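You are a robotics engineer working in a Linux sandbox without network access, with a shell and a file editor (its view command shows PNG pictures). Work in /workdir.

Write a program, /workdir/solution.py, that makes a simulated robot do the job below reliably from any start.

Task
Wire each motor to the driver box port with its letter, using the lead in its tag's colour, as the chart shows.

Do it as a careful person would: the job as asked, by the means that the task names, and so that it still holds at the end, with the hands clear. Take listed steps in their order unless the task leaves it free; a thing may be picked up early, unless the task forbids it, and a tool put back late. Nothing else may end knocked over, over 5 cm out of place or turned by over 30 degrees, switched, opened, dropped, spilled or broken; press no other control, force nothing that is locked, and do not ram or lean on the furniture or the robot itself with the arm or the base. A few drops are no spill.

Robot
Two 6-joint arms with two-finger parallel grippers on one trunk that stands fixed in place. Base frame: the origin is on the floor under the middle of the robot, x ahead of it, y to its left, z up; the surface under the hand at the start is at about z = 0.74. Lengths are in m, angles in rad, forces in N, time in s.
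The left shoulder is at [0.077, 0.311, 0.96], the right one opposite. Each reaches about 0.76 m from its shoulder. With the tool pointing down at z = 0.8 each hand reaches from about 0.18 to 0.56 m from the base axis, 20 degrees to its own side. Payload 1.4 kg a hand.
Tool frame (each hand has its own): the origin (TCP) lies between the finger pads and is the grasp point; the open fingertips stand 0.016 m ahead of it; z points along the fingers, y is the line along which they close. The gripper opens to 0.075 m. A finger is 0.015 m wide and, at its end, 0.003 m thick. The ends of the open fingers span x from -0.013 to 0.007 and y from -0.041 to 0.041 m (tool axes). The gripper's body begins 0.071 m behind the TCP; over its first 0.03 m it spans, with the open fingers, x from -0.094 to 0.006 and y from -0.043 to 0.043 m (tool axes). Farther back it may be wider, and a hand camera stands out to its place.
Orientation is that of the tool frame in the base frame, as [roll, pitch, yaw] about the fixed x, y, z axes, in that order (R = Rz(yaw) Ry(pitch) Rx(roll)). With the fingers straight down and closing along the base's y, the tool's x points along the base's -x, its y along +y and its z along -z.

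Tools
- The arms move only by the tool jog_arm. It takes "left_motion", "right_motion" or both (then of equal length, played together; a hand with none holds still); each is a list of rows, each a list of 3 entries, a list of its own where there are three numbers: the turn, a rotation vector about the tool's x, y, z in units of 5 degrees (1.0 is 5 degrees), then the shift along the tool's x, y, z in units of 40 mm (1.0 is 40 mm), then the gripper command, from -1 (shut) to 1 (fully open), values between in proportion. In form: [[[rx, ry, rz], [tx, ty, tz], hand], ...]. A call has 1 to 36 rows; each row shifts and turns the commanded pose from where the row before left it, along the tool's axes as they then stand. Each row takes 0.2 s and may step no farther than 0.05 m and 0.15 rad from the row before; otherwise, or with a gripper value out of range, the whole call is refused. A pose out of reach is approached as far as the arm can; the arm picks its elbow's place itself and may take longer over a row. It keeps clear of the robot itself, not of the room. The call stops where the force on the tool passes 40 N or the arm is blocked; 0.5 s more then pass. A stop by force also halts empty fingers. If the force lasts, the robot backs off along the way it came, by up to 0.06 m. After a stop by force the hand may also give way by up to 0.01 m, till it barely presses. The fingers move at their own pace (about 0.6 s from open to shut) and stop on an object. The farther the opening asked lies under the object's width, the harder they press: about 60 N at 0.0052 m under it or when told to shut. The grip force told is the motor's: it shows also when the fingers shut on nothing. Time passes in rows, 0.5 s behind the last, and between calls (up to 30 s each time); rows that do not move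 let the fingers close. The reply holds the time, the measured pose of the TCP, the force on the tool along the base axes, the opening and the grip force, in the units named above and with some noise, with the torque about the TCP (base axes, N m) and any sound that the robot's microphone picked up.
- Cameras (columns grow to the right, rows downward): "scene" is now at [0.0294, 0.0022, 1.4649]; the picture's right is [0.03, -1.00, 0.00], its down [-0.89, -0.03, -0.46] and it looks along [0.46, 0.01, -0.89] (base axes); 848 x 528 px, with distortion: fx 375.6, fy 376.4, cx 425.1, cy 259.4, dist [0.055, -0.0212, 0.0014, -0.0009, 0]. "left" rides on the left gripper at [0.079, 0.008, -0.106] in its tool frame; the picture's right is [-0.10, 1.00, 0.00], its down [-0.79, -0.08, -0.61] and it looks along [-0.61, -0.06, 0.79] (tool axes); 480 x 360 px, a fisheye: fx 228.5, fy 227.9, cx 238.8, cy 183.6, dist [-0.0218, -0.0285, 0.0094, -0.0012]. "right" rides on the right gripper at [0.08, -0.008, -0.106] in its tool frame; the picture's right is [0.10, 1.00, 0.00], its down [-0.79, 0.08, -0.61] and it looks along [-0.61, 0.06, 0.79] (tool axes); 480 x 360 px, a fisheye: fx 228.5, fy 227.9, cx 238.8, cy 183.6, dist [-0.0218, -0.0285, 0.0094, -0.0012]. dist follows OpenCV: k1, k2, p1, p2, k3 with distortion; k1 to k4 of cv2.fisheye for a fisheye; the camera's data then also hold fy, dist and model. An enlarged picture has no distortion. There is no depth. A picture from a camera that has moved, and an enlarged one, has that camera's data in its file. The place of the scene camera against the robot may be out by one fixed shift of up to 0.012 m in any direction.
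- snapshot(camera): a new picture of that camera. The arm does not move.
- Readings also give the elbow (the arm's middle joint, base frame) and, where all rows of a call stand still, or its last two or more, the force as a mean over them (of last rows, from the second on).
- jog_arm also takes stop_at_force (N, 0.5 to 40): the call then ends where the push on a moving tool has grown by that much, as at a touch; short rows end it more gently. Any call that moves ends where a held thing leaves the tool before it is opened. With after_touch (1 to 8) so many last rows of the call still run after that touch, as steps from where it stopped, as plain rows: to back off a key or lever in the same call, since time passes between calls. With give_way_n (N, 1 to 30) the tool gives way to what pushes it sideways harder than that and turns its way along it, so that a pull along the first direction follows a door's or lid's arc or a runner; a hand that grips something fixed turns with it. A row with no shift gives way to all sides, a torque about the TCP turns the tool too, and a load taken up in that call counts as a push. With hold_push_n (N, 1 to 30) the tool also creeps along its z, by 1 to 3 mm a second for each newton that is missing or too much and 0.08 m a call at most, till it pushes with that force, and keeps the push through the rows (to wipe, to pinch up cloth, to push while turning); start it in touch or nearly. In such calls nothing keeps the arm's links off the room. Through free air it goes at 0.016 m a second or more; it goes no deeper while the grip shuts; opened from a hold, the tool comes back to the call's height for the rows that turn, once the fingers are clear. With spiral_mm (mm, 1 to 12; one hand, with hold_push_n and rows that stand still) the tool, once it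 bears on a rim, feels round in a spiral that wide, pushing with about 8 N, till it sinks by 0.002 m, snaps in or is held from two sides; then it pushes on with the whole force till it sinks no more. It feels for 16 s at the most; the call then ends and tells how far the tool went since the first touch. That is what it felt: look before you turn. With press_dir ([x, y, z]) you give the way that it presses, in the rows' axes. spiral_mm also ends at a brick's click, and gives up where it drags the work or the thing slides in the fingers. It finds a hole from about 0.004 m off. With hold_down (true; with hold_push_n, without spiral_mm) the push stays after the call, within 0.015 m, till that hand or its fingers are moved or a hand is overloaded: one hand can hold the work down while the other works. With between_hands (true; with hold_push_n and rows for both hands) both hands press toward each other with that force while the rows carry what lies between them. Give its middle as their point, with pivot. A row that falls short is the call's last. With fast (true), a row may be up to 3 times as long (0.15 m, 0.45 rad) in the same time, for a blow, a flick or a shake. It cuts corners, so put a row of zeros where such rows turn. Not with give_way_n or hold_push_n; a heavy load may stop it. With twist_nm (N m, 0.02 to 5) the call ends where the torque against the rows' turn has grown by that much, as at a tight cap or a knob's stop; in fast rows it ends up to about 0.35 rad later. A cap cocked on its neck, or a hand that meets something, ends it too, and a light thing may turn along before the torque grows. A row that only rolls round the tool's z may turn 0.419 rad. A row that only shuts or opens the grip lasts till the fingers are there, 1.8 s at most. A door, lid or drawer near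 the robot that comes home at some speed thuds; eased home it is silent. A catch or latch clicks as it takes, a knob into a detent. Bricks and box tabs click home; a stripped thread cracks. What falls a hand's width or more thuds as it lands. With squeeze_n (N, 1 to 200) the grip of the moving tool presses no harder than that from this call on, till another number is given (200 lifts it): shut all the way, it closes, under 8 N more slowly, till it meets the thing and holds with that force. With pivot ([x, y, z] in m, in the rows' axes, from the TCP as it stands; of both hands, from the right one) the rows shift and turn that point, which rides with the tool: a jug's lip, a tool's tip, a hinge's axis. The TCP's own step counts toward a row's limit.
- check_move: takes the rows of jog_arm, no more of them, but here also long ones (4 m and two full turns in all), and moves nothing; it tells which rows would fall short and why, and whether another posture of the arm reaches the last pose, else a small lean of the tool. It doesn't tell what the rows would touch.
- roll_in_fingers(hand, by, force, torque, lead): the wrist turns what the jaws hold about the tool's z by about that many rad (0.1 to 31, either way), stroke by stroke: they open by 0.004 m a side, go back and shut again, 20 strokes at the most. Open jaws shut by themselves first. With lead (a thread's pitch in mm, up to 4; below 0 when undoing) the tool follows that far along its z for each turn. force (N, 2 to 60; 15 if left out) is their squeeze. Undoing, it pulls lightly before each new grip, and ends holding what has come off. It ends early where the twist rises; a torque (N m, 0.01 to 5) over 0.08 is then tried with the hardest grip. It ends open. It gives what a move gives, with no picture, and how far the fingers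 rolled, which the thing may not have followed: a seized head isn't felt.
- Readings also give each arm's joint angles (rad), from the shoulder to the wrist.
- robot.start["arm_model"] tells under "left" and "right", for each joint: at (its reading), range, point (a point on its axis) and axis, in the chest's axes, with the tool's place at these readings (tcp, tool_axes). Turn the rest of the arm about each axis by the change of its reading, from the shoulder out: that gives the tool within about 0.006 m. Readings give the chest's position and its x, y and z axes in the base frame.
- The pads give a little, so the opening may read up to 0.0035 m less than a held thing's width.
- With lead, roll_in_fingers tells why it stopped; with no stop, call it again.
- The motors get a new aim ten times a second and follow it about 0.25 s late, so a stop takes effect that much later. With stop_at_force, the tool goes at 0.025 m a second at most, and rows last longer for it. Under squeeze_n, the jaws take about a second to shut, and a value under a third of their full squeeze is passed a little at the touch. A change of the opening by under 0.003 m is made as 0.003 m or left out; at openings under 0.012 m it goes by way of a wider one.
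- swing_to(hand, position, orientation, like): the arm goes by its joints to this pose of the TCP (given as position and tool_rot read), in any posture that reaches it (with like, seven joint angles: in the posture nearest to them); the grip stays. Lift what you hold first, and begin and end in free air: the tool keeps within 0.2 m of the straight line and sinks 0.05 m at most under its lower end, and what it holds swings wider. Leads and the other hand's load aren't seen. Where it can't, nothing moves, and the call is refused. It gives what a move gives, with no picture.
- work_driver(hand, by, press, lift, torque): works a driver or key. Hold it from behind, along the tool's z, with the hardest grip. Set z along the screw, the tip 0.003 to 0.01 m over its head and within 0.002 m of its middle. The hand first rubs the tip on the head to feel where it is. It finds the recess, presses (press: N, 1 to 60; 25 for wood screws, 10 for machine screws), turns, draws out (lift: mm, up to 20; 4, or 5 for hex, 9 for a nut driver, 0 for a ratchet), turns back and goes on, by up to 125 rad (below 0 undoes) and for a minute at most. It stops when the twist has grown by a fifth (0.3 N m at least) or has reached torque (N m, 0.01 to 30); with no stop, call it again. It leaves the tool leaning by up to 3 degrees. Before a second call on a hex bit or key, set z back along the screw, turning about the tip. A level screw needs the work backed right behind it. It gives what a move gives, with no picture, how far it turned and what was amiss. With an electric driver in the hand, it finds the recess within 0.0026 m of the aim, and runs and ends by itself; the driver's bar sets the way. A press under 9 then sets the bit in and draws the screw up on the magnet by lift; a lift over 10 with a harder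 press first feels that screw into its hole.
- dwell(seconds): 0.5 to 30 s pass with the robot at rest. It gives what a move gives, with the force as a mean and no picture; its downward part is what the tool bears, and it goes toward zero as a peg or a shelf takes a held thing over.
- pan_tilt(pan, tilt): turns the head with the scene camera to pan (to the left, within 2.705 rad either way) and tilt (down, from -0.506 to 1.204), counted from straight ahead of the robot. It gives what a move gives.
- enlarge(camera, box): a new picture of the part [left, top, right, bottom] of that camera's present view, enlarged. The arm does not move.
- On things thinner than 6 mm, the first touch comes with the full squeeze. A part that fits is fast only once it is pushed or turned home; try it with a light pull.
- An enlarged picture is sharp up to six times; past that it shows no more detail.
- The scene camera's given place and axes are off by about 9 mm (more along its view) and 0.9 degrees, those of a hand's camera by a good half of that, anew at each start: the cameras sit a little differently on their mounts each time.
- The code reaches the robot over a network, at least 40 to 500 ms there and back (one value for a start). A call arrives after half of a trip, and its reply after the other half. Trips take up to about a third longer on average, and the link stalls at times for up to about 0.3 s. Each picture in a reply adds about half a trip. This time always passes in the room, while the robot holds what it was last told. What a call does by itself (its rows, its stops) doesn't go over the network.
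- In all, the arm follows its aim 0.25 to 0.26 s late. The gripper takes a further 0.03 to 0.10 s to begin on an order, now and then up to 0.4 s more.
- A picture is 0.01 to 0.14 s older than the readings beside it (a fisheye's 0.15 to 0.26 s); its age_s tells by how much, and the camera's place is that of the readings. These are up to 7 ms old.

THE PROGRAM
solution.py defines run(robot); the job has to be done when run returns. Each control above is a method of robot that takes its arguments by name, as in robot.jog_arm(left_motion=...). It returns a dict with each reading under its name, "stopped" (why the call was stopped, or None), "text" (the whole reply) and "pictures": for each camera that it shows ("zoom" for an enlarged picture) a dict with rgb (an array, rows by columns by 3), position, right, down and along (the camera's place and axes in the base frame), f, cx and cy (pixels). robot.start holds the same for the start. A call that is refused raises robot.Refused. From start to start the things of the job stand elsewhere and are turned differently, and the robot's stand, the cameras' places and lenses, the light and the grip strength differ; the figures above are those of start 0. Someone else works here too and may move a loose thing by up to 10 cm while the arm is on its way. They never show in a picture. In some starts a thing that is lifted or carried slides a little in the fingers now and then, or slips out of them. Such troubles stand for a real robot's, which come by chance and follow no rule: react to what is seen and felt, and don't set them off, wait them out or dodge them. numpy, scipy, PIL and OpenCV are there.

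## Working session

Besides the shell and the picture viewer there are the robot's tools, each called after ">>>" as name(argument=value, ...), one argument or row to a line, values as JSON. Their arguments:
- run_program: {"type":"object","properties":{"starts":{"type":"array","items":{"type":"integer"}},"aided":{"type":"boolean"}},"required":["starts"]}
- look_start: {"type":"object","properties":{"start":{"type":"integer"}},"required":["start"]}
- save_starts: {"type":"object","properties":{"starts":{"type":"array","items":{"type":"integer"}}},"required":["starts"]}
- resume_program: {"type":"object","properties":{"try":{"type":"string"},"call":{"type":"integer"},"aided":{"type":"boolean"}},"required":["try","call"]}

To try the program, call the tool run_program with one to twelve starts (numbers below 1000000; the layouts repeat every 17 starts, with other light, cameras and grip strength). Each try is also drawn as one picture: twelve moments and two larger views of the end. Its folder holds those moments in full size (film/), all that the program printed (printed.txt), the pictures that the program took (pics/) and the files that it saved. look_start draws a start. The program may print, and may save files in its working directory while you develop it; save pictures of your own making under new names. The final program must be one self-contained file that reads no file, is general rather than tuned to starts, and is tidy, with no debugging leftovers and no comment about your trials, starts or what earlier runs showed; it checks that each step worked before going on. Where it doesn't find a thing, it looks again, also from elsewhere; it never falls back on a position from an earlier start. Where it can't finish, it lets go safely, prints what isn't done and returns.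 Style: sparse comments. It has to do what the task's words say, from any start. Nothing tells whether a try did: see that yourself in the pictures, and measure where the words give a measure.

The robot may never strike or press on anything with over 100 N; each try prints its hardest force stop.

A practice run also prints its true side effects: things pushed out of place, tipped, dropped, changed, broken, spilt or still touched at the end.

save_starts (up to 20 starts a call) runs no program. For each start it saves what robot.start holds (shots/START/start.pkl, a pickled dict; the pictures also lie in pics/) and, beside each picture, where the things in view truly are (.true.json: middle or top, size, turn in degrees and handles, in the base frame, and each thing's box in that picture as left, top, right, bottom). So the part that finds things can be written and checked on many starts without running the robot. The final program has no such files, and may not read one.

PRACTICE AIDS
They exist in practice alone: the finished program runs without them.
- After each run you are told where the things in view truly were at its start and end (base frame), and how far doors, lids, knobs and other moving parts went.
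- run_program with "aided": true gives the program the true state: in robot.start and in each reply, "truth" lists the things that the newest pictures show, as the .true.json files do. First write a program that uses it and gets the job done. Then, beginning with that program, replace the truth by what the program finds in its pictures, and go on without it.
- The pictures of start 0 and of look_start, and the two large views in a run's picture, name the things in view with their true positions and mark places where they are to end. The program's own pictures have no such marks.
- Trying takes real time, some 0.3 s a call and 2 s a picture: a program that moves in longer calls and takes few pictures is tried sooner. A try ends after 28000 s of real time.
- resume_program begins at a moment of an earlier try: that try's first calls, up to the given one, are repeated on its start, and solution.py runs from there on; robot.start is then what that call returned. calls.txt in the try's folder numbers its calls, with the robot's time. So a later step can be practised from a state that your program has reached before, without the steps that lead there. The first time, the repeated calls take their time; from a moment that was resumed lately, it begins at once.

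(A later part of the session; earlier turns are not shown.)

```bash
cd /workdir; cat src/c_models.py src/f_bench.py src/d_scene.py
```

```text
COLOURS = ("red", "yellow", "green", "blue")

# Rig frame: the origin is on the table under the middle of the box's front, x points into the box.
PORT_Y = np.array([57, 19, -19, -57]) * MM
MOTOR_Y = np.array([220, 142, -142, -220]) * MM
SOCKET_Z = 35 * MM
BOX = np.array([(0, -85, 0), (80, 85, 74.2)]) * MM
SOCKET_BLOCK = np.array([(-0.2, -14, 23.6), (13, 14, 47.6)]) * MM
MOTOR_BODY = np.array([(12.6, -21, 0), (54, 21, 56)]) * MM
MOTOR_PLATE = np.array([(-0.3, -36, 0), (59.5, 36, 3.5)]) * MM
MOTOR_SHAFT = np.array([(30, -3, 56), (36, 3, 80)]) * MM
FRONT = np.array([-1.0, 0.0, 0.0])

# Outlines of the letters, in hundredths of their height.
GLYPHS = {
    "X": [(-25, 100), (-6, 100), (-1, 65), (4, 100), (24, 100), (15, 53), (26, 0), (6, 0), (-1, 38), (-8, 0),
          (-27, 0), (-17, 53)],
    "Y": [(-26, 100), (-7, 100), (-1, 65), (5, 100), (25, 100), (8, 32), (8, 0), (-10, 0), (-10, 32)],
    "Z": [(-21, 100), (21, 100), (21, 84), (-3, 18), (20, 18), (20, 0), (-23, 0), (-23, 18), (-1, 82), (-21, 82)],
    "E": [(-21, 100), (20, 100), (20, 82), (-1, 82), (-1, 61), (19, 61), (19, 42), (-1, 42), (-1, 19), (21, 19),
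          (21, 0), (-21, 0)],
}

# Plug frame: the origin is the middle of the body, x points along the nose.
PLUG_BODY = np.array([(-13, -8, -6.5), (13, 8, 6.5)]) * MM
PLUG_NOSE = np.array([(13, -5.8, -2.65), (21, 5.8, 2.65)]) * MM
PLUG_CONE = np.array([(-21, -2.8, -2.8), (-13, 2.8, 2.8)]) * MM
PLUG_TAIL = np.array([(-30, -1.6, -1.6), (-21, 1.6, 1.6)]) * MM
CABLE_RADIUS = 2 * MM

# Tool frame: the corner of the fingers that comes lowest when the tool leans forward.
APEX = np.array([6, 0, 15]) * MM
FULL_OPENING = 0.075


def at_y(box, y):
    return box + (0, y, 0)


RIG_SOLIDS = np.array([BOX] + [at_y(part, y) for y in MOTOR_Y for part in (SOCKET_BLOCK, MOTOR_BODY, MOTOR_SHAFT)])


def upright_rectangle(x, y, z, half_width, half_height):
    return [(x, y + a * half_width, z + b * half_height) for a, b in ((-1, -1), (1, -1), (1, 1), (-1, 1))]


def level_rectangle(near, far, y, half_width, z):
    return [(near, y - half_width, z), (far, y - half_width, z), (far, y + half_width, z), (near, y + half_width, z)]


def vent_slots():
    return [level_rectangle(40.1 * MM, 70.65 * MM, (59.4 - 8.85 * i) * MM, 1.9 * MM, BOX[1, 2]) for i in range(14)]


def top_letter(letter, y):
    return [((5.5 + 0.217 * v) * MM, y - 0.217 * u * MM, BOX[1, 2]) for u, v in GLYPHS[letter]]


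class RigModel:
    """The edges of the driver box and the four motors; letters are those over the ports, once known."""

    def __init__(self, letters=""):
        parts = [polygon_edges(slot, UP, pitch=8 * MM) for slot in vent_slots()]
        for y in PORT_Y:
            parts.append(polygon_edges(upright_rectangle(0, y, SOCKET_Z - 0.1 * MM, 6.5 * MM, 3.6 * MM), FRONT))
        for y, letter in zip(PORT_Y, letters):
            front = [(0, y - 0.19 * u * MM, (49.2 + 0.193 * v) * MM) for u, v in GLYPHS[letter]]
            parts += [polygon_edges(front, FRONT, pitch=2.5 * MM), polygon_edges(top_letter(letter, y), UP, pitch=4 * MM)]
        for y in MOTOR_Y:
            hole = upright_rectangle(-0.25 * MM, y, SOCKET_Z + 0.1 * MM, 6.5 * MM, 3.6 * MM)
            tag = level_rectangle(1.05 * MM, 11.8 * MM, y, 11.9 * MM, 47.7 * MM)
            parts += [polygon_edges(hole, FRONT), polygon_edges(tag, UP, pitch=3 * MM)]
            for x, side in itertools.product((8.7 * MM, 50.8 * MM), (-1, 1)):
                parts.append(ring_edges(np.array([x, y + side * 27.05 * MM, 4.5 * MM]), UP, 3.8 * MM, 8))
        self.fixed = Edges.join(parts)

    def __call__(self, eye):
        parts = [self.fixed, outline_edges(*BOX, 2 * MM, eye, pitch=8 * MM)]
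        for y in MOTOR_Y:
            parts.append(outline_edges(*at_y(SOCKET_BLOCK, y), 0.8 * MM, eye, pitch=2.5 * MM))
            parts.append(outline_edges(*at_y(MOTOR_PLATE, y), 0.5 * MM, eye, dark_inside=True, pitch=6 * MM))
        edges = Edges.join(parts)
        return [(edges.pick(~hidden_by(RIG_SOLIDS, edges.points, eye, 1.1 * MM)), "white")]


class PlugModel:
    def __init__(self, colour, nose=True):
        self.colour, self.nose = colour, nose

    def __call__(self, eye):
        spacing = dict(pitch=1.2 * MM, trim=0.3 * MM)
        body = outline_edges(*PLUG_BODY, 1.4 * MM, eye, **spacing)
        root, tail = np.array([-13 * MM, 0, 0]), np.array([-21 * MM, 0, 0])
        tail_end = np.array([(-40, -3.2, -3.2), (-13.5, 3.2, 3.2)]) * MM
        parts = [body.pick(~hidden_by([tail_end], body.points, eye, 0))]
        if unit(eye - root) @ FRONT > 0.35:
            ring = ring_edges(root, FRONT, 3.95 * MM, 24)
            ring = ring.pick(ring.dark @ unit(eye * (0, 1, 1)) > 0)
            ring.dark *= -1
            side = unit(np.cross(FRONT, eye))
            flanks = Edges.join([line_edges(root + s * side * 3.95 * MM, tail + s * side * 2.9 * MM, -s * side, **spacing)
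                                 for s in (-1, 1)])
            behind = flanks.points + (flanks.points - eye) * ((root[0] - flanks.points[:, :1]) / (flanks.points - eye)[:, :1])
            parts += [ring, flanks.pick(np.all(np.abs(behind[:, 1:]) < PLUG_BODY[1, 1:] - MM, 1))]
        layers = [(Edges.join(parts), self.colour)]
        if self.nose:
            nose = outline_edges(*PLUG_NOSE, 0.2 * MM, eye, **spacing)
            layers.append((nose.pick(~hidden_by([PLUG_BODY], nose.points, eye, -0.4 * MM)), "white"))
        return layers


def finger_edges(opening):
    parts = []
    for side in (-1, 1):
        def point(x, out, z):
            return np.array([x * MM, side * (opening / 2 + out * MM), z * MM])
        parts.append(line_edges(point(6, 2.85, 13), point(6.9, 6.75, -10), (0, -side, 0), pitch=MM))
        parts.append(line_edges(point(5.5, 0.3, 14.8), point(5.5, 2, 14.8), (0, 0, -1), pitch=0.15 * MM, trim=0))
        parts.append(line_edges(point(-9, 0, 13.3), point(-15, 0, 6.6), (0, side, 0), pitch=MM))
    return Edges.join(parts)


def hand_hulls(opening):
    """Convex pieces that together enclose the fingers and the gripper's body, in the tool frame."""
    tip = [(7, 0, 16), (7, 3, 16), (-8, 0, 16), (-8, 3, 16), (7, 0, -14), (7, 8, -14), (-35, 0, -14), (-35, 8, -14)]
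    base = tip[4:] + [(9, 0, -71), (9, 24, -71), (9, 26, -45), (-75, 0, -50), (-100, 0, -71), (-100, 24, -71)]
    hulls = [(np.array(part) * MM + (0, opening / 2, 0)) * (1, side, 1) for part in (tip, base) for side in (-1, 1)]
    return hulls + [grid((-0.1, 0.012), (-0.05, 0.05), (-0.11, -0.066))]


def block(view, hull, margin):
    """Marks the part of the view that a convex body covers."""
    pairs = np.array(list(itertools.combinations(hull, 2)))
    points = np.concatenate([pairs[:, 0] + share * (pairs[:, 1] - pairs[:, 0]) for share in (0, 0.33, 0.67, 1)])
    outline = cv2.convexHull(np.clip(view.project(points), -5000, 5000).astype(np.int32))
    cv2.fillConvexPoly(view.blocked, outline, 1.0)
    width = 2 * margin * view.focal[0] / norm(np.mean(hull, 0) - view.eye) + 2
    cv2.polylines(view.blocked, [outline], True, 1.0, int(round(width)))


def corners(box):
    return grid(*np.transpose(box))
TABLE_Z = 0.74
HEAD_POSES = ((0.0, 1.03), (0.25, 0.95), (-0.25, 0.95), (0.0, 0.8))
TABLE_HALVES = [grid((-0.3, 0.32), ys, [0]) for ys in ((-0.06, 0.66), (-0.66, 0.06))]


class Lead:
    """One connection to make: its two sockets, by their y on the rig, and what was last seen of its lead."""

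    def __init__(self, colour, letter, motor, port):
        self.colour, self.letter, self.motor, self.port = colour, letter, motor, port
        self.latched, self.seated = set(), []
        self.plugs, self.points = [], np.zeros((0, 3))
        self.setbacks, self.changes_side = 0, None

    @property
    def empty(self):
        return [y for y in sorted((self.motor, self.port), reverse=True) if y not in self.seated]


class Bench:
    """The table as the head camera shows it. The rig's place in that picture defines the true frame."""

    def __init__(self, robot):
        self.robot = robot
        self.rig, self.leads = None, []
        self.head_turns = 0

    def picture(self, points=None):
        if points is None:
            view = View(self.robot.snapshot(camera="scene")["pictures"]["scene"])
        else:
            view = View(self.robot.enlarge(camera="scene", box=pixel_box(self.lens, points))["pictures"]["zoom"])
        view.camera = self.correction @ view.camera
        return view

    def find_rig(self, pan, tilt):
        self.robot.pan_tilt(pan=pan, tilt=tilt)
        self.correction = np.eye(4)
        self.lens = self.picture()
        leeway = [0.02] * 5 + [0.05]
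        guess = box_candidates(self.lens, TABLE_Z)[0]
        view = self.picture(apply(guess, grid((-0.03, 0.1), (-0.28, 0.28), (0, 0.07))))
        fit = fit_model([view], RigModel(), guess, leeway)
        ports, motors, colours = read_labels([view], fit.frame)
        model = RigModel(ports)
        fit = fit_model([view], model, fit.frame, leeway)
        note('rig', show(fit.frame), '%.2f %d' % (fit.share, fit.support), ports, motors, colours)  #D
        if fit.share < 0.55:
            return False
        if self.rig is None:
            self.rig, self.model = flat(*fit.frame[:2, 3], TABLE_Z, heading(fit.frame)), model
            self.leads = [Lead(colour, letter, y, PORT_Y[ports.index(letter)])
                          for colour, letter, y in zip(colours, motors, MOTOR_Y)]
        self.correction = self.rig @ inverse(fit.frame)
        self.lens.camera = self.correction @ self.lens.camera
        return True

    def look_anew(self):
        """Turns the head to its next pose that shows the rig."""
        for _ in HEAD_POSES:
            self.head_turns += 1
            if self.find_rig(*HEAD_POSES[(self.head_turns - 1) % len(HEAD_POSES)]):
                return True
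        return False

    def seat(self, y):
        return self.rig @ pose(at=(-PLUG_BODY[1, 0], y, SOCKET_Z))

    def local(self, points):
        return apply(inverse(self.rig), points)

    def solids(self):
        """Boxes in the rig's frame: the rig and the plugs that sit in it, with the start of their cables."""
        stub = np.array([(-50, -8, 25), (0, 8, 42)]) * MM
        return np.array(list(RIG_SOLIDS) + [at_y(stub, y) for lead in self.leads for y in lead.seated])

    def hide_rig(self, view):
        for solid in self.solids():
            block(view, apply(self.rig, corners(solid)), 1.5 * MM)

    def hide_chart(self, view):
        """Blocks the large pale things in the view; returns the part of the table that they cover."""
        pale = ((view.layer("white") > 1.3 * GREY) & (view.blocked < 0.01)).astype(np.uint8)
        pale = cv2.morphologyEx(pale, cv2.MORPH_CLOSE, np.ones((17, 17), np.uint8))
        pale = cv2.morphologyEx(pale, cv2.MORPH_OPEN, np.ones((19, 19), np.uint8))
        view.blocked[cv2.dilate(pale, np.ones((5, 5), np.uint8)) > 0] = 1
        rows, columns = np.nonzero(pale[::5, ::5])
        points = on_level(view, 5 * np.c_[columns, rows], TABLE_Z) if len(rows) else np.zeros((0, 3))
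        return points[self.local(points)[:, 0] > BOX[1, 0] - 0.02]

    def survey(self):
        self.views = [self.picture(apply(self.rig, half)) for half in TABLE_HALVES]
        for lead in self.leads:
            lead.seated = [y for y in lead.latched if self.shows_plug(lead.colour, self.seat(y))]
        for view in self.views:
            self.hide_rig(view)
        self.chart = cKDTree(np.concatenate([self.hide_chart(view) for view in self.views])[:, :2])
        for lead in self.leads:
            points = np.concatenate([coloured_points(view, lead.colour, TABLE_Z + CABLE_RADIUS) for view in self.views])
            points = points[self.local(points)[:, 0] < 0.3]
            if len(points):
                points = points[cKDTree(points).query_ball_point(points, 6 * MM, return_length=True) > 10]
            lead.points, lead.plugs = points, []

    def shows_plug(self, colour, plug):
        view = min(self.views, key=lambda v: norm(v.project(plug[:3, 3]) - v.size / 2))
        top = apply(plug, grid(np.arange(-9, 8, 2) * MM, (-4 * MM, 0, 4 * MM), [PLUG_BODY[1, 2]]))
        share = sample(view.tint(colour), view.project(top)).mean()
        if share < 0.9: note('seated?', colour, share)  #D
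        return share > 0.5

    def find_plugs(self, lead):
        leeway = [0.01, 0.01, 0.0005, 0.02, 0.02, 0.2]
        fits = [fit for view in self.views for fit in find_plugs(view, lead.colour, TABLE_Z, leeway)]
        lead.plugs = []
        for fit in sorted(fits, key=lambda fit: -fit.votes):
            if len(lead.plugs) < len(lead.empty) and all(gap(fit.frame, plug)[0] > 0.011 for plug in lead.plugs):
                lead.plugs.append(flat(*fit.frame[:2, 3], TABLE_Z + PLUG_BODY[1, 2], heading(fit.frame)))
                note('plug', lead.colour, show(inverse(self.rig) @ fit.frame), '%.2f %.2f' % (fit.share, fit.agreement))  #D

    def others(self, lead):
        return np.concatenate([other.points for other in self.leads if other is not lead])

    def distance_to_rig(self, points):
        solids, local = self.solids(), self.local(points)[:, None]
        return norm(np.maximum(np.maximum(solids[:, 0] - local, local - solids[:, 1]), 0)).min(1)

    def clearance(self, points):
        """How near each point comes to the rig, its plugs or the chart."""
        return np.minimum(self.distance_to_rig(points), self.chart.query(points[:, :2])[0] - 0.008)

    def hides(self, points, eye):
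        return hidden_by(self.solids(), self.local(points), self.local(eye), -3 * MM).any()
def pixel_box(view, points, margin=0):
    pixels = view.project(points)
    low = np.clip(pixels.min(0) - margin, 0, view.size - 12)
    high = np.clip(pixels.max(0) + margin, low + 12, view.size)
    return [int(round(value)) for value in (*low, *high)]


def top_view(view, image, frame, xs, ys, z):
    """The picture as it would lie on a level plane of frame; rows run along x, columns along y."""
    points = apply(frame, grid(xs, ys, [z]))
    return sample(image, view.project(points).reshape(len(xs), len(ys), 2))


def box_candidates(view, table_z):
    """Places where the picture looks like the lid of the driver box, best first."""
    cell = 2 * MM
    fine = np.ones((320, 680), np.float32)
    for shape in vent_slots() + [top_letter("X", y) for y in PORT_Y]:
        cv2.fillPoly(fine, [np.round((np.array(shape)[:, 1::-1] - BOX[0, 1::-1]) / cell * 8).astype(np.int32)], 0.0)
    lid = cv2.GaussianBlur(cv2.resize(fine, (85, 40), interpolation=cv2.INTER_AREA), (0, 0), 1.1)[1:-1, 1:-1]
    xs, ys = np.arange(0.2, 0.9, cell), np.arange(-0.6, 0.6, cell)
    found = []
    for yaw in np.radians(np.arange(-30, 31, 3)):
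        frame = flat(0, 0, table_z, yaw)
        match = cv2.matchTemplate(top_view(view, view.layer("grey"), frame, xs, ys, BOX[1, 2]), lid, cv2.TM_CCOEFF_NORMED)
        row, column = np.unravel_index(np.argmax(match), match.shape)
        shift = (xs[row] - 1.5 * cell, ys[column] - 1.5 * cell - BOX[0, 1], 0)
        found.append((float(match[row, column]), frame @ pose(at=shift)))
    return [frame for _, frame in sorted(found, key=lambda item: -item[0])]


def letter_scores(views, rig, near, height, y, z):
    """How much a letter that lies flat on the rig looks like each known one (either way of contrast)."""
    middle = apply(rig, (near + height / 2, y, z))
    view = min(views, key=lambda v: norm(v.project(middle) - v.size / 2))
    us, vs = np.linspace(-0.48, 0.48, 41), np.linspace(-0.09, 1.09, 50)
    patch = top_view(view, view.rgb, rig, near + height * vs, y - height * us, z)
    ground = np.median(patch[8:-8, [1, 2, 3, -4, -3, -2]].reshape(-1, 3), 0)
    ink = norm(patch - ground).astype(np.float32)
    scores = {}
    for letter, outline in GLYPHS.items():
        glyph = np.zeros((42, 31), np.float32)
        cv2.fillPoly(glyph, [np.round((np.array(outline) * 0.415 + (15, 0)) * 16).astype(np.int32)], 1.0, shift=4)
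        scores[letter] = float(cv2.matchTemplate(ink, cv2.GaussianBlur(glyph, (0, 0), 1.3), cv2.TM_CCOEFF_NORMED).max())
    return scores, ground


def best_order(scores, names):
    return max(itertools.permutations(names), key=lambda order: sum(row[name] for row, name in zip(scores, order)))


def read_labels(views, rig):
    """The ports' letters, and the letter and colour of each motor's tag, from left to right."""
    ports = [letter_scores(views, rig, 5.5 * MM, 21.7 * MM, y, BOX[1, 2])[0] for y in PORT_Y]
    tags = [letter_scores(views, rig, 1.7 * MM, 9.5 * MM, y, 47.7 * MM) for y in MOTOR_Y]
    tints = [{colour: colour_strength(ground, colour) / ground.max() for colour in COLOURS} for _, ground in tags]
    return best_order(ports, GLYPHS), best_order([scores for scores, _ in tags], GLYPHS), best_order(tints, COLOURS)
```

```bash
cd /workdir; cat src/g_plan.py src/d_leads.py
```

```text
PICK_OPENING = 0.032
RIG_END = MOTOR_Y[0] + MOTOR_PLATE[1, 1]
LANE = -0.08  # plugs travel along the rig this far in front of it
TABLE_ROOM = np.array([(-0.21, -0.6), (0.15, 0.6)])


def plug_grasp(lean):
    """The tool's pose in the plug's frame: the fingers hold the rear of the body and leave the nose free."""
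    return pose(leaning(0, np.radians(lean)), (-8.5 * MM, 0, -5 * MM)) @ pose(at=-APEX)


def cable_grasp(lean):
    return pose(leaning(0, np.radians(lean)), (-2 * MM, 0, -CABLE_RADIUS)) @ pose(at=-APEX)


def hand_points(opening):
    """Points all over the fingers, the gripper's body and the camera, in the tool frame."""
    camera = np.r_[grid((0.079, 0.103), (-0.02, 0.02), (-0.138, -0.114)), [(0.009, 0, -0.075)]]
    pairs = np.array([pair for hull in hand_hulls(opening) + [camera] for pair in itertools.combinations(hull, 2)])
    points = np.concatenate([pairs[:, 0] + share * (pairs[:, 1] - pairs[:, 0]) for share in np.linspace(0, 1, 5)])
    return points[np.unique(np.round(points / (5 * MM)), axis=0, return_index=True)[1]]


OPEN_HAND = hand_points(PICK_OPENING)


def middle_of(plugs):
    nose = np.sum([plug[:3, 0] for plug in plugs], 0)
    return flat(*np.mean([plug[:3, 3] for plug in plugs], 0), np.arctan2(nose[1], nose[0]))


def trailer(hitch, rear, stops):
    """The moves of a stiff thing that slides on its rear while its hitch is led through the stops."""
    length, first = norm((hitch - rear)[:2]), np.arctan2(*(hitch - rear)[1::-1])
    moves, now = [], hitch
    for stop in stops:
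        count = int(np.ceil(norm(stop - now) / 0.03))
        for now in np.linspace(now, stop, count + 1)[1:]:
            rear = now - length * unit((now - rear) * (1, 1, 0))
            moves.append(flat(*now, wrap(np.arctan2(*(now - rear)[1::-1]) - first)) @ pose(at=-hitch))
    return moves


class Planner:
    """Chooses hands, grasps and ways from what the bench last showed."""

    def __init__(self, bench, hands):
        self.bench, self.hands = bench, hands

    def pairs(self, lead, plugs):
        """Each empty socket with its plug: left goes to left, so that the cable neither loops nor twists."""
        across = middle_of(plugs)[:3, 1]
        return dict(zip(lead.empty, sorted(plugs, key=lambda plug: -across @ plug[:3, 3])))

    def passes(self, hand, tools):
        """Whether the hand can go through these poses and keep clear, its far parts by a wider margin."""
        steps = [between(start, end, share) for start, end in zip(tools, tools[1:])
                 for share in np.linspace(0, 1, 2 + int(gap(start, end)[0] / 0.04))[1:]]
        margins = 2 * MM + 0.07 * norm(OPEN_HAND)
        return (all(np.all(self.bench.clearance(apply(tool, OPEN_HAND)) > margins) for tool in tools[:1] + steps)
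                and hand.can_reach(*tools[::-1]))

    @staticmethod
    def allowed(hand, grip, tools):
        return hand.could_go(lifted(grip, 0.1), lifted(grip, -0.012), *tools, lifted(tools[-1], 0.07))

    def grasps(self, plug, leans, side):
        """The hands and grasps that can see a plug and take it up, the hand on that side first."""
        for hand, lean in itertools.product(sorted(self.hands, key=lambda hand: -hand.sign * side), leans):
            tool = plug @ plug_grasp(lean)
            hidden = self.bench.hides(apply(plug, corners(PLUG_BODY)), (tool @ hand.camera)[:3, 3])
            if not hidden and self.passes(hand, [lifted(tool, 0.05), tool]):
                yield hand, plug_grasp(lean)

    def to_lane(self, lead, plugs, plug):
        """The way for a plug from beside the rig to the lane in front of it."""
        rig, local = self.bench.rig, self.bench.local(np.array([other[:3, 3] for other in plugs]))
        x, y, _ = self.bench.local(plug[:3, 3])
        way = [lifted(plug, 0.03)]
        if x > -0.05 and abs(y) > RIG_END - 0.02:
            outward = np.sign(y) * max(0.0, RIG_END + 0.03 - np.abs(local[:, 1]).min())
            back = max(min(LANE + 0.02 - x, -0.035 - local[:, 0].max()), -0.1 - x)
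            way += [pose(at=rig[:3, :3] @ (share * back, outward, 0.035)) @ plug for share in (0.3, 1)]
        return way

    def plug_in(self, lead, plugs, y):
        """Takes a plug to its socket: (hand, grasp, plug, way)."""
        bench, pairs = self.bench, self.pairs(lead, plugs)
        plug, seat = pairs.pop(y), bench.seat(y)
        if any((bench.local(other[:3, 3])[1] - y) * np.sign(socket - y) < 0.025 for socket, other in pairs.items()):
            return None
        way = self.to_lane(lead, plugs, plug)
        away = bench.local(way[-1][:3, 3])[1] - y
        if abs(away) > 0.06:
            way.append(bench.rig @ pose(at=(LANE, y + 0.02 * np.sign(away), 0.055)))
        way.append(seat @ pose(at=(-0.045, 0, -0.005)))
        for hand, grasp in self.grasps(plug, (40, 45, 35), seat[1, 3] + 0.3 * plug[1, 3]):
            tools = [stop @ grasp for stop in way]
            if (hand.can_reach(seat @ pose(at=(0.015, 0, 0)) @ grasp) and self.passes(hand, tools[:-1])
                    and self.allowed(hand, plug @ grasp, tools + [seat @ grasp])):
                return hand, grasp, plug, way
        return None

    def lay_down(self, lead, plugs, y):
        """Takes the plug that lies nearer to the socket's side to a free place: (hand, grasp, plug, way)."""
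        bench, pairs = self.bench, self.pairs(lead, plugs)
        now = np.mean([bench.local(plug[:3, 3])[1] for plug in plugs])
        side = np.sign(y - now)
        socket = max(pairs, key=lambda socket: side * socket)
        plug, wanted = pairs[socket], y if socket == y else y + 0.06 * side
        first = self.to_lane(lead, plugs, plug)
        start = bench.local(first[-1][:3, 3])[1]
        spots = grid((LANE, LANE - 0.025), wanted + np.arange(-0.2, 0.061, 0.02) * side, np.radians([45, 25, 0]) * side)
        places = [bench.rig @ flat(x, y, PLUG_BODY[1, 2] + 1.5 * MM, yaw) for x, y, yaw in spots]
        room = distances([apply(place, grid((-0.025, 0, 0.02), [0], [0])) for place in places], bench.others(lead)).min(1)
        swing = np.radians(45) * np.clip(abs(wanted - start) / 0.25, 0, 1) * (len(plugs) > 1)
        costs = (np.abs(spots[:, 1] - wanted) + 0.06 * np.abs(np.abs(spots[:, 2]) - swing) + 0.5 * (LANE - spots[:, 0])
                 + 5 * np.maximum(0.03 - room, 0))
        grasps = list(self.grasps(plug, (40, 45, 35, 25, 10), now))
        for index, (hand, grasp) in itertools.product(np.argsort(costs)[:25], grasps):
            way, place = list(first), places[index]
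            if abs(spots[index, 1] - start) > 0.2:
                way.append(bench.rig @ flat(LANE, start + 0.17 * side, 0.05, spots[index, 2]))
            way += [lifted(place, 0.04), place]
            tools = [stop @ grasp for stop in way]
            if gap(place, plug)[0] > 0.03 and self.passes(hand, tools) and self.allowed(hand, plug @ grasp, tools):
                return hand, grasp, plug, way
        return None

    def by_plug(self, lead, plugs, points):
        """The next move with a plug in the hand, as (socket or None, plan); None if there is none."""
        if len(plugs) != len(lead.empty):
            return None
        local = self.bench.local(np.r_[points, [plug[:3, 3] for plug in plugs]])
        if np.mean((local[:, 0] > 0.02) & (np.abs(local[:, 1]) < RIG_END - 0.01)) > 0.02:
            return None
        y = lead.port if lead.port in lead.empty else lead.motor
        for socket, way_to in ((y, self.plug_in), (None, self.lay_down)):
            plan = way_to(lead, plugs, y)
            if plan:
                return socket, plan
        return None

    def grips(self, lead):
        """Hands and tool poses on the cable, best first: at its bend, or behind its last loose plug."""
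        bench, found = self.bench, []
        ends = [plug[:3, 3] for plug in lead.plugs] or lead.points[[np.argmax(bench.local(lead.points)[:, 0])]]
        frames = strands(lead.points)
        spots = np.array([frame[:3, 3] for frame in frames]).reshape(-1, 3)
        spans, room = distances(spots, ends), distances(spots, bench.others(lead))
        wanted = 0.055 if lead.seated else np.max(spans, initial=0, where=spans < 0.2)
        for frame, span, free in zip(frames, spans, room):
            for yaw, lean in itertools.product((0, np.pi), (15, 25, 35)):
                askew = abs(wrap(heading(frame) + yaw - heading(bench.rig)))
                if span > 0.035 and abs(span - wanted) < 0.08 and askew < 1.8:
                    cost = abs(span - wanted) + 4 * max(0.0, 0.028 - free) + 0.001 * lean + 0.02 * askew
                    found.append((cost, frame @ flat(0, 0, 0, yaw) @ cable_grasp(lean)))
        for (_, tool), hand in itertools.product(sorted(found, key=lambda item: item[0]), self.hands):
            hidden = bench.hides(apply(tool, [APEX]), (lifted(tool, 0.035) @ hand.camera)[:3, 3])
            if hand.sign * tool[1, 3] > -0.15 and not hidden and self.passes(hand, [lifted(tool, 0.06), tool]):
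                yield hand, tool

    def tracks(self, lead, hitch, rear):
        """Ways to tow the lead, as lists of moves, best first."""
        bench, found = self.bench, []
        rot, others = bench.rig[:3, :3], cKDTree(bench.others(lead)[:, :2])
        ends = np.array([plug[:3, 3] for plug in lead.plugs] or [rear])
        loose = lead.points[distances(lead.points, ends) < norm(hitch - rear) + 0.03][::25]
        outward = rot[:, 1] * np.sign(bench.local(hitch)[1])
        for out, length, angle in grid((0, 0.06, 0.12), (0.05, 0.1, 0.15, 0.2, 0.26), np.radians(np.arange(0, 360, 20))):
            direction = rot @ (np.cos(angle), np.sin(angle), 0)
            stops = [hitch + out * outward, hitch + out * outward + length * direction]
            goal = bench.local(stops[-1])[:2]
            tethered = any(norm(goal - (-0.04, y)) > 0.24 for y in lead.seated)
            if tethered or np.any((goal < TABLE_ROOM[0]) | (goal > TABLE_ROOM[1])) or direction @ unit(hitch - rear) < -0.3:
                continue
            moves = trailer(hitch, rear, stops)
            scrape = min(0.02, bench.distance_to_rig(np.concatenate([apply(move, ends) for move in moves[1:]])).min())
            after = bench.local(apply(moves[-1], ends))
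            room = others.query(apply(moves[-1], loose)[:, :2])[0].min(initial=1)
            cost = out + length + 8 * (0.02 - scrape) + 5 * max(0.0, 0.025 - room)
            cost += 4 * max(0.0, -0.15 - after[:, 0].min()) + 3 * max(0.0, after[:, 0].max() - 0.04)
            found.append((cost, moves))
        return [moves for _, moves in sorted(found, key=lambda item: item[0])[:25]]

    def tows(self, lead):
        """Tows that can be made, as (hand, grip, way, the move that the lead is to make)."""
        tried = []
        for hand, grip in self.grips(lead):
            hitch = apply(grip, APEX)
            rear = middle_of(lead.plugs)[:3, 3] if lead.plugs else lead.points[np.argmax(distances(lead.points, [hitch]))]
            raised = lifted(turned_about(rear, 0.25 * np.cross(unit(hitch - rear), UP)) @ grip, 0.005)
            if any(np.all(np.less(gap(grip, other), (0.02, 0.3))) for other in tried):
                continue
            tried.append(grip)
            for moves in self.tracks(lead, hitch, rear):
                way = [move @ raised for move in moves] + [lifted(moves[-1] @ grip, 0.003)]
                if self.passes(hand, [grip] + way[::2] + way[-1:]):
                    yield hand, grip, way, moves[-1]
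            if len(tried) > 8:
                return

    def by_cable(self, lead):
        """Tows the lead, with its plugs on their noses, to where they can be taken up: (hand, grip, way)."""
        if len(lead.points) < 100:
            return None
        others = []
        for hand, grip, way, move in itertools.islice(self.tows(lead), 80):
            plugs = [move @ plug for plug in lead.plugs]
            if len(plugs) == len(lead.empty) and not self.by_plug(lead, plugs, apply(move, lead.points)):
                others.append((hand, grip, way))
            elif self.allowed(hand, grip, way):
                return hand, grip, way
        return next((plan for plan in others if self.allowed(*plan)), None)
class Patch:
    """The pixels around a place where a plug may be, for judging poses by the colours they predict."""

    def __init__(self, view, colour, centre):
        self.eye = view.eye
        across = unit(np.cross(centre - view.eye, view.camera[:3, 1]))
        steps = np.arange(-30, 30.1, 1.2) * MM
        points = centre + grid(steps, steps) @ [across, np.cross(unit(centre - view.eye), across)]
        pixels = view.project(points)
        self.rays, self.seen = unit(points - view.eye), view.sees(pixels, 0)
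        tint, rgb = sample(view.tint(colour), pixels), sample(view.rgb, pixels)
        pale = np.clip((rgb.min(1) / GREY - 1.0) / 0.3, 0, 1)
        dark = np.clip((0.8 - rgb.max(1) / GREY) / 0.25, 0, 1)
        self.votes = (2 * np.c_[tint, pale, dark, tint] - 1) * (1, 1.5, 1.5, 0.7) * self.seen[:, None]

    def match(self, plug):
        """The sum of the votes for a plug in that pose, and the share of its pixels that agree."""
        hits = ray_hits([PLUG_BODY, PLUG_NOSE, PLUG_CONE, PLUG_TAIL], apply(inverse(plug), self.eye), self.rays @ plug[:3, :3])
        covered = np.isfinite(hits.min(1)) & self.seen
        votes = self.votes[covered, hits[covered].argmin(1)]
        return float(votes.sum()), float(np.sum(votes > 0) / max(len(votes), 40))


def on_level(view, pixels, z):
    rays = view.rays(pixels)
    return view.eye + rays * ((z - view.eye[2]) / np.minimum(rays[:, 2], -0.02))[:, None]


def thick_spots(view, colour, z):
    """The middles, at height z, of the patches of a colour that are too thick to be cable."""
    mask = ((view.tint(colour) > 0.5) & (view.blocked < 0.01)).astype(np.uint8)
    if not len(rows):
        return np.zeros((0, 3))
    pixels = np.c_[columns, rows]
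    size = norm(on_level(view, pixels, z) - view.eye) / view.focal[0]
    filled = cv2.morphologyEx(mask, cv2.MORPH_CLOSE, np.ones((3, 3), np.uint8))
    cores = np.zeros_like(mask)
    cores[rows, columns] = (cv2.distanceTransform(filled, cv2.DIST_L2, 5)[rows, columns] - 0.5) * size > 3.7 * MM
    _, _, stats, middles = cv2.connectedComponentsWithStats(cores)
    order = np.argsort(-stats[1:, cv2.CC_STAT_AREA])[:8] + 1
    return on_level(view, middles[order], z) if len(order) else np.zeros((0, 3))


def fit_plug(view, colour, guesses, leeway):
    """Refines the guesses that match best; returns the best fit, with its match as agreement."""
    patch = Patch(view, colour, guesses[0][:3, 3])
    model, fits = PlugModel(colour), []
    for guess in sorted(guesses, key=lambda plug: -patch.match(plug)[0])[:3]:
        across = unit(np.cross(guess[:3, 3] - view.eye, UP))
        steps = np.arange(-5, 5.1, 0.7) * MM
        shifts = grid(steps, steps) @ [across, np.cross(UP, across)]
        guess = best_shift(view, model(apply(inverse(guess), view.eye)), guess, shifts, 0.7 * MM)
        fit = fit_model([view], model, guess, leeway)
        fit.votes, fit.agreement = patch.match(fit.frame)
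        fits.append(fit)
    return max(fits, key=lambda fit: fit.votes * (0.5 + fit.share))


def lying_poses(middle, table_z):
    """A plug flat on the table, on its broad or its narrow side, in every direction."""
    return [flat(*middle[:2], table_z + height, yaw) @ pose(turn([roll, 0, 0]))
            for roll, height in ((0, PLUG_BODY[1, 2]), (np.pi / 2, PLUG_BODY[1, 1]))
            for yaw in np.radians(np.arange(0, 360, 12))]


def find_plugs(view, colour, table_z, leeway):
    """The plugs of a colour that lie on the table, the surest first."""
    spots = thick_spots(view, colour, table_z + PLUG_BODY[1, 2])
    fits = [fit_plug(view, colour, lying_poses(spot, table_z), leeway) for spot in spots]
    found = []
    for fit in sorted(fits, key=lambda fit: -fit.agreement - fit.share):
        if fit.agreement > 0.75 and fit.share > 0.5 and all(gap(fit.frame, other.frame)[0] > 0.011 for other in found):
            found.append(fit)
    return found


def plug_near(view, colour, expected):
    """The plug that lies about as expected, though it may be propped up by its cable; or None."""
    z = expected[2, 3]
    spots = [spot for spot in thick_spots(view, colour, z) if norm(spot - expected[:3, 3]) < 0.035]
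    tilts = [pose(Rotation.from_euler("xyz", angles, degrees=True).as_matrix())
             for angles in grid((-25, 0, 25), (-12, 0, 12, 24), (-12, 0, 12))]
    for spot in sorted(spots, key=lambda spot: norm(spot - expected[:3, 3]))[:3]:
        level = flat(*spot, heading(expected))
        fits = [fit_plug(view, colour, [level], [0.01] * 3 + [0.08, 0.08, 0.2])]
        if fits[0].share < 0.85 or fits[0].agreement < 0.88:
            fits.append(fit_plug(view, colour, [level @ tilt for tilt in tilts], [0.01] * 3 + [0.2] * 3))
        fit = max(fits, key=lambda fit: fit.share + fit.agreement)
        if fit.share > 0.55 and fit.agreement > 0.7:
            return fit
    return None


def coloured_points(view, colour, z):
    """Where the view shows a colour, if that lies at height z; about one point in each square millimetre."""
    rows, columns = np.nonzero((view.tint(colour) > 0.5) & (view.blocked < 0.01))
    if not len(rows):
        return np.zeros((0, 3))
    points = on_level(view, np.c_[columns, rows], z)
    return points[np.unique(np.round(points[:, :2] / MM), axis=0, return_index=True)[1]]


def distances(points, others):
    """How far each point lies from the nearest of others, seen from above."""
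    points = np.asarray(points, float)
    if not len(others):
        return np.full(points.shape[:-1], np.inf)
    return cKDTree(np.asarray(others)[:, :2]).query(points[..., :2])[0]


def strands(points):
    """Frames on the cable's middle line, with x along it, wherever the points form one thin line."""
    if not len(points):
        return []
    tree, found = cKDTree(points), []
    for seed in points[np.unique(np.round(points[:, :2] / (5 * MM)), axis=0, return_index=True)[1]]:
        near = points[tree.query_ball_point(seed, 9 * MM)]
        if len(near) < 18:
            continue
        spread, axes = np.linalg.eigh(np.cov(near[:, :2].T))
        if spread[0] < (2.1 * MM) ** 2 and spread[1] > (4 * MM) ** 2:
            found.append(flat(*near.mean(0), np.arctan2(axes[1, 1], axes[0, 1])))
    return found
```

```bash
cd /workdir; cat exp/dbg.py exp/brief.py exp/L.sh exp/t7.py exp/t9.py exp/t10.py
```

```text
import pickle, os, time, copy
np.set_printoptions(precision=1,suppress=True,linewidth=200)
LOG=open('log.txt','w')
REC=None; FILM=False; STRICT=False; LIMIT=0
def note(*a): print('[%d %.0fs]'%((REC.n,REC.t) if REC else (0,0)),*a,file=LOG,flush=True)
def show(T): return '%s %s'%(T[:3,3]*1000,np.degrees(Rotation.from_matrix(T[:3,:3]).as_euler('xyz')))
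class Recorder:
    def __init__(self,robot,n=0):
        global REC
        self.robot,self.n,self.start,self.Refused=robot,n,robot.start,robot.Refused; self.f=open('replies.pkl','wb'); REC=self; self.job=None; self.npic=0; self.t=0
    def __getattr__(self,name):
        fn=getattr(self.robot,name)
        def call(**kw):
            self.n+=1
            r=fn(**kw)
            if name=='check_move':
                if 'fall short' in r['text']: note('check',r['text'][:160])
                return r
            self.t=r.get('time_s',self.t)
            aims={h.side:(h.aim.copy(),h.tool) for h in self.job.hands} if self.job else None
            pickle.dump((self.n,name,kw,dict({k:v for k,v in r.items() if k not in('pictures',)},cams={k:{a:b for a,b in p.items() if a!='rgb'} for k,p in (r.get('pictures') or {}).items()}),aims),self.f); self.f.flush()
            for k,p in (r.get('pictures') or {}).items():
                os.makedirs('p',exist_ok=True); cv2.imwrite('p/%04d_%s.jpg'%(self.n,kw.get('camera',k)),p['rgb'][...,::-1],[1,92])
            extra=[l for l in r['text'].split('\n') if l.split(':')[0] not in KNOWN and 'joints allow' not in l]
            if extra and name!='enlarge' and name!='snapshot': note('   SAYS',extra)
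            return r
        return call
KNOWN={'stops so far','time_s','chest position','chest axes','head pan, tilt','truth'}|{s+'_'+k for s in('left','right') for k in ('position','tool_rot','contact_force','mean force','ft_torque','gripper_width','grip_force','joint angles','elbow')}
def freeze(o,memo):
    if isinstance(o,cKDTree): return o
    if isinstance(o,Recorder): return ('__robot__',)
    if type(o).__module__==Hand.__module__ and not isinstance(o,Exception):
        if id(o) in memo: return ('__ref__',id(o))
        memo.add(id(o))
        d={k:v for k,v in vars(o).items()}
        if isinstance(o,View): d.update(rgb=np.zeros((2,2,3),'f4'),layers={},blocked=np.zeros((2,2),'f4'))
        if 'reply' in d: d['reply']={k:v for k,v in d['reply'].items() if k!='pictures'}
        return ('__obj__',type(o).__name__,{k:freeze(v,memo) for k,v in d.items()},id(o))
    if isinstance(o,dict): return {k:freeze(v,memo) for k,v in o.items()}
    if isinstance(o,list): return [freeze(v,memo) for v in o]
    return o
def thaw(o,robot,memo):
    if isinstance(o,tuple) and o and isinstance(o[0],str):
        if o[0]=='__robot__': return robot
        if o[0]=='__ref__': return memo[o[1]]
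        if o[0]=='__obj__':
            x=memo[o[3]]=object.__new__(globals()[o[1]]); x.__dict__.update({k:thaw(v,robot,memo) for k,v in o[2].items()}); return x
    if isinstance(o,dict): return {k:thaw(v,robot,memo) for k,v in o.items()}
    if isinstance(o,list): return [thaw(v,robot,memo) for v in o]
    return o
def checkpoint(job,tag=''):
    os.makedirs('ck',exist_ok=True); pickle.dump(freeze(job,set()),open('ck/%d.pkl'%REC.n,'wb')); note('CHECKPOINT',REC.n,tag)
def restore(robot,run,n):
    rec=Recorder(robot,n); rec.job=thaw(pickle.load(open('/workdir/runs/%s/ck/%d.pkl'%(run,n),'rb')),rec,{}); return rec.job
def eul(T): return np.degrees(Rotation.from_matrix(T[:3,:3]).as_euler('xyz'))
import sys,re
# brief.py run_startS [from [to]]: compact log
run=sys.argv[1]; lo=int(sys.argv[2]) if len(sys.argv)>2 else 0; hi=int(sys.argv[3]) if len(sys.argv)>3 else 1e9
out=''
for l in open(f'/workdir/runs/{run}/log.txt'):
    m=re.match(r'\[(\d+) (\d+)s\] +(\S+) ?(.*)',l)
    if not m: continue
    n,t,k,r=m.groups()
    if not lo<=int(n)<=hi: continue
    nums=lambda s:[round(float(v)) for v in re.findall(r'-?\d+\.?\d*',s)]
    if k=='CHECKPOINT': out+=f'\n#{n} {t}s'
    elif k in('CARRY','TOW'):
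        w=r.split(' ',3 if k=='CARRY' else 2); v=nums(w[-1]); out+=f" {k} {w[0]} {w[1][0]} {w[2][:6] if k=='CARRY' else ''} ({v[0]},{v[1]},{v[5]}°)>({v[-6]},{v[-5]},{v[-1]}°)"
    elif k=='SETBACK': out+=f' !!{n} {r[:60]}'
    elif k=='pushed': v=nums(r); out+=f" p{v[0]}"+('S' if r.endswith('True') else '')+('' if 'None' in r else '(stop)')
    elif k=='pulled': out+=f"/{nums(r)[0]}"
    elif k=='wiggled': out+=f" w{nums(r)[0]}"
    elif k=='seated?': out+=f' seated?{r[:12]}'
    elif k=='SAYS':
        for x in eval(r):
            if not x.startswith(('stops so far','heard: snap')): out+=f' [{n}:{x[:90]}]'
    elif k not in('plug','rig','wide','offset','held','place','before','seen','cable','gripped','SAYS','check'): out+=f' {k} {r[:80]}'
lines=out.split('\n'); N=int(__import__('os').environ.get('N',16))
if __import__('os').environ.get('BAD'): lines=[l for l in lines if re.search(r'!!|\[|seated|TOW|p-?\d+/|stop',l)]+lines[-1:]
print(run,'\n'.join(l[:230] for l in lines[:N]), '...(%d more)'%(len(lines)-N) if len(lines)>N else '')
L () 
{ 
    awk -v a=$2 -v b=$3 '{n=substr($1,2)+0; if(n>=a&&n<=b) print}' runs/$1/log.txt | grep -v "stops so far: [0-9]*, the hardest at [0-9]* N.\]$" | cut -c1-${4:-150}
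}
exec(open('/workdir/exp/offline.py').read())
# usage: t7.py run:ck[:colour] ... -> what the planner would do
ims=[]
for a in sys.argv[1:]:
    run,n,*col=a.split(':'); J=job_at(run,int(n)); J.bench.survey(); ways=[]
    J.tow=lambda lead,hand,grip,way: (print('  TOW',lead.colour,hand.side,show(inverse(J.bench.rig)@grip),show(inverse(J.bench.rig)@way[-1])),ways.append([grip]+way))
    J.carry=lambda lead,socket,hand,grasp,plug,way: (print('  CARRY',lead.colour,hand.side,socket,'lean',round(np.degrees(np.arcsin(grasp[0,2]))),show(inverse(J.bench.rig)@way[-1])),ways.append([plug]+way))
    J.bench.look_anew=lambda: True
    todo=[l for l in J.bench.leads if l.empty]
    for l in ([l for l in todo if l.colour in col] if col else [min(todo,key=J.urgency)]):
        t=time.time()
        try: J.step(l)
        except Setback as e: print('  SETBACK',e)
        print(a,l.colour,'%.1fs'%(time.time()-t))
    ims.append(draw(J,ways,size=2))
tile(ims,'tmp/a.png',2)
exec(open('/workdir/exp/offline.py').read())
# usage: t9.py run:ck ... -> top view of the surveys
ims=[]
for a in sys.argv[1:]:
    run,n=a.split(':'); J=job_at(run,int(n)); J.bench.survey()
    for l in J.bench.leads:
        if l.empty: J.bench.find_plugs(l)
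    ims.append(draw(J,size=2))
tile(ims,'tmp/a.png',2)
exec(open('/workdir/exp/offline.py').read())
np.set_printoptions(precision=1)
run,side,lo,hi=sys.argv[1],sys.argv[2],int(sys.argv[3]),int(sys.argv[4])
for n,name,kw,r,aims in replies(run):
    if lo<=n<=hi and (side+'_motion' in kw or kw.get('hand')==side):
        A=aims[side][0]; S=sensed_of(r,side)
        print(n,len(kw.get(side+'_motion',[])),'pos',S[:3,3]*1000,'sensed-aim',(S[:3,3]-A[:3,3])*1000,np.degrees(turn_of(S[:3,:3]@A[:3,:3].T)),'F',np.array(r[side+'_contact_force']),round(r[side+'_gripper_width']*1000,1))
        if r['stopped']: print('   ',r['stopped'][:400])
```

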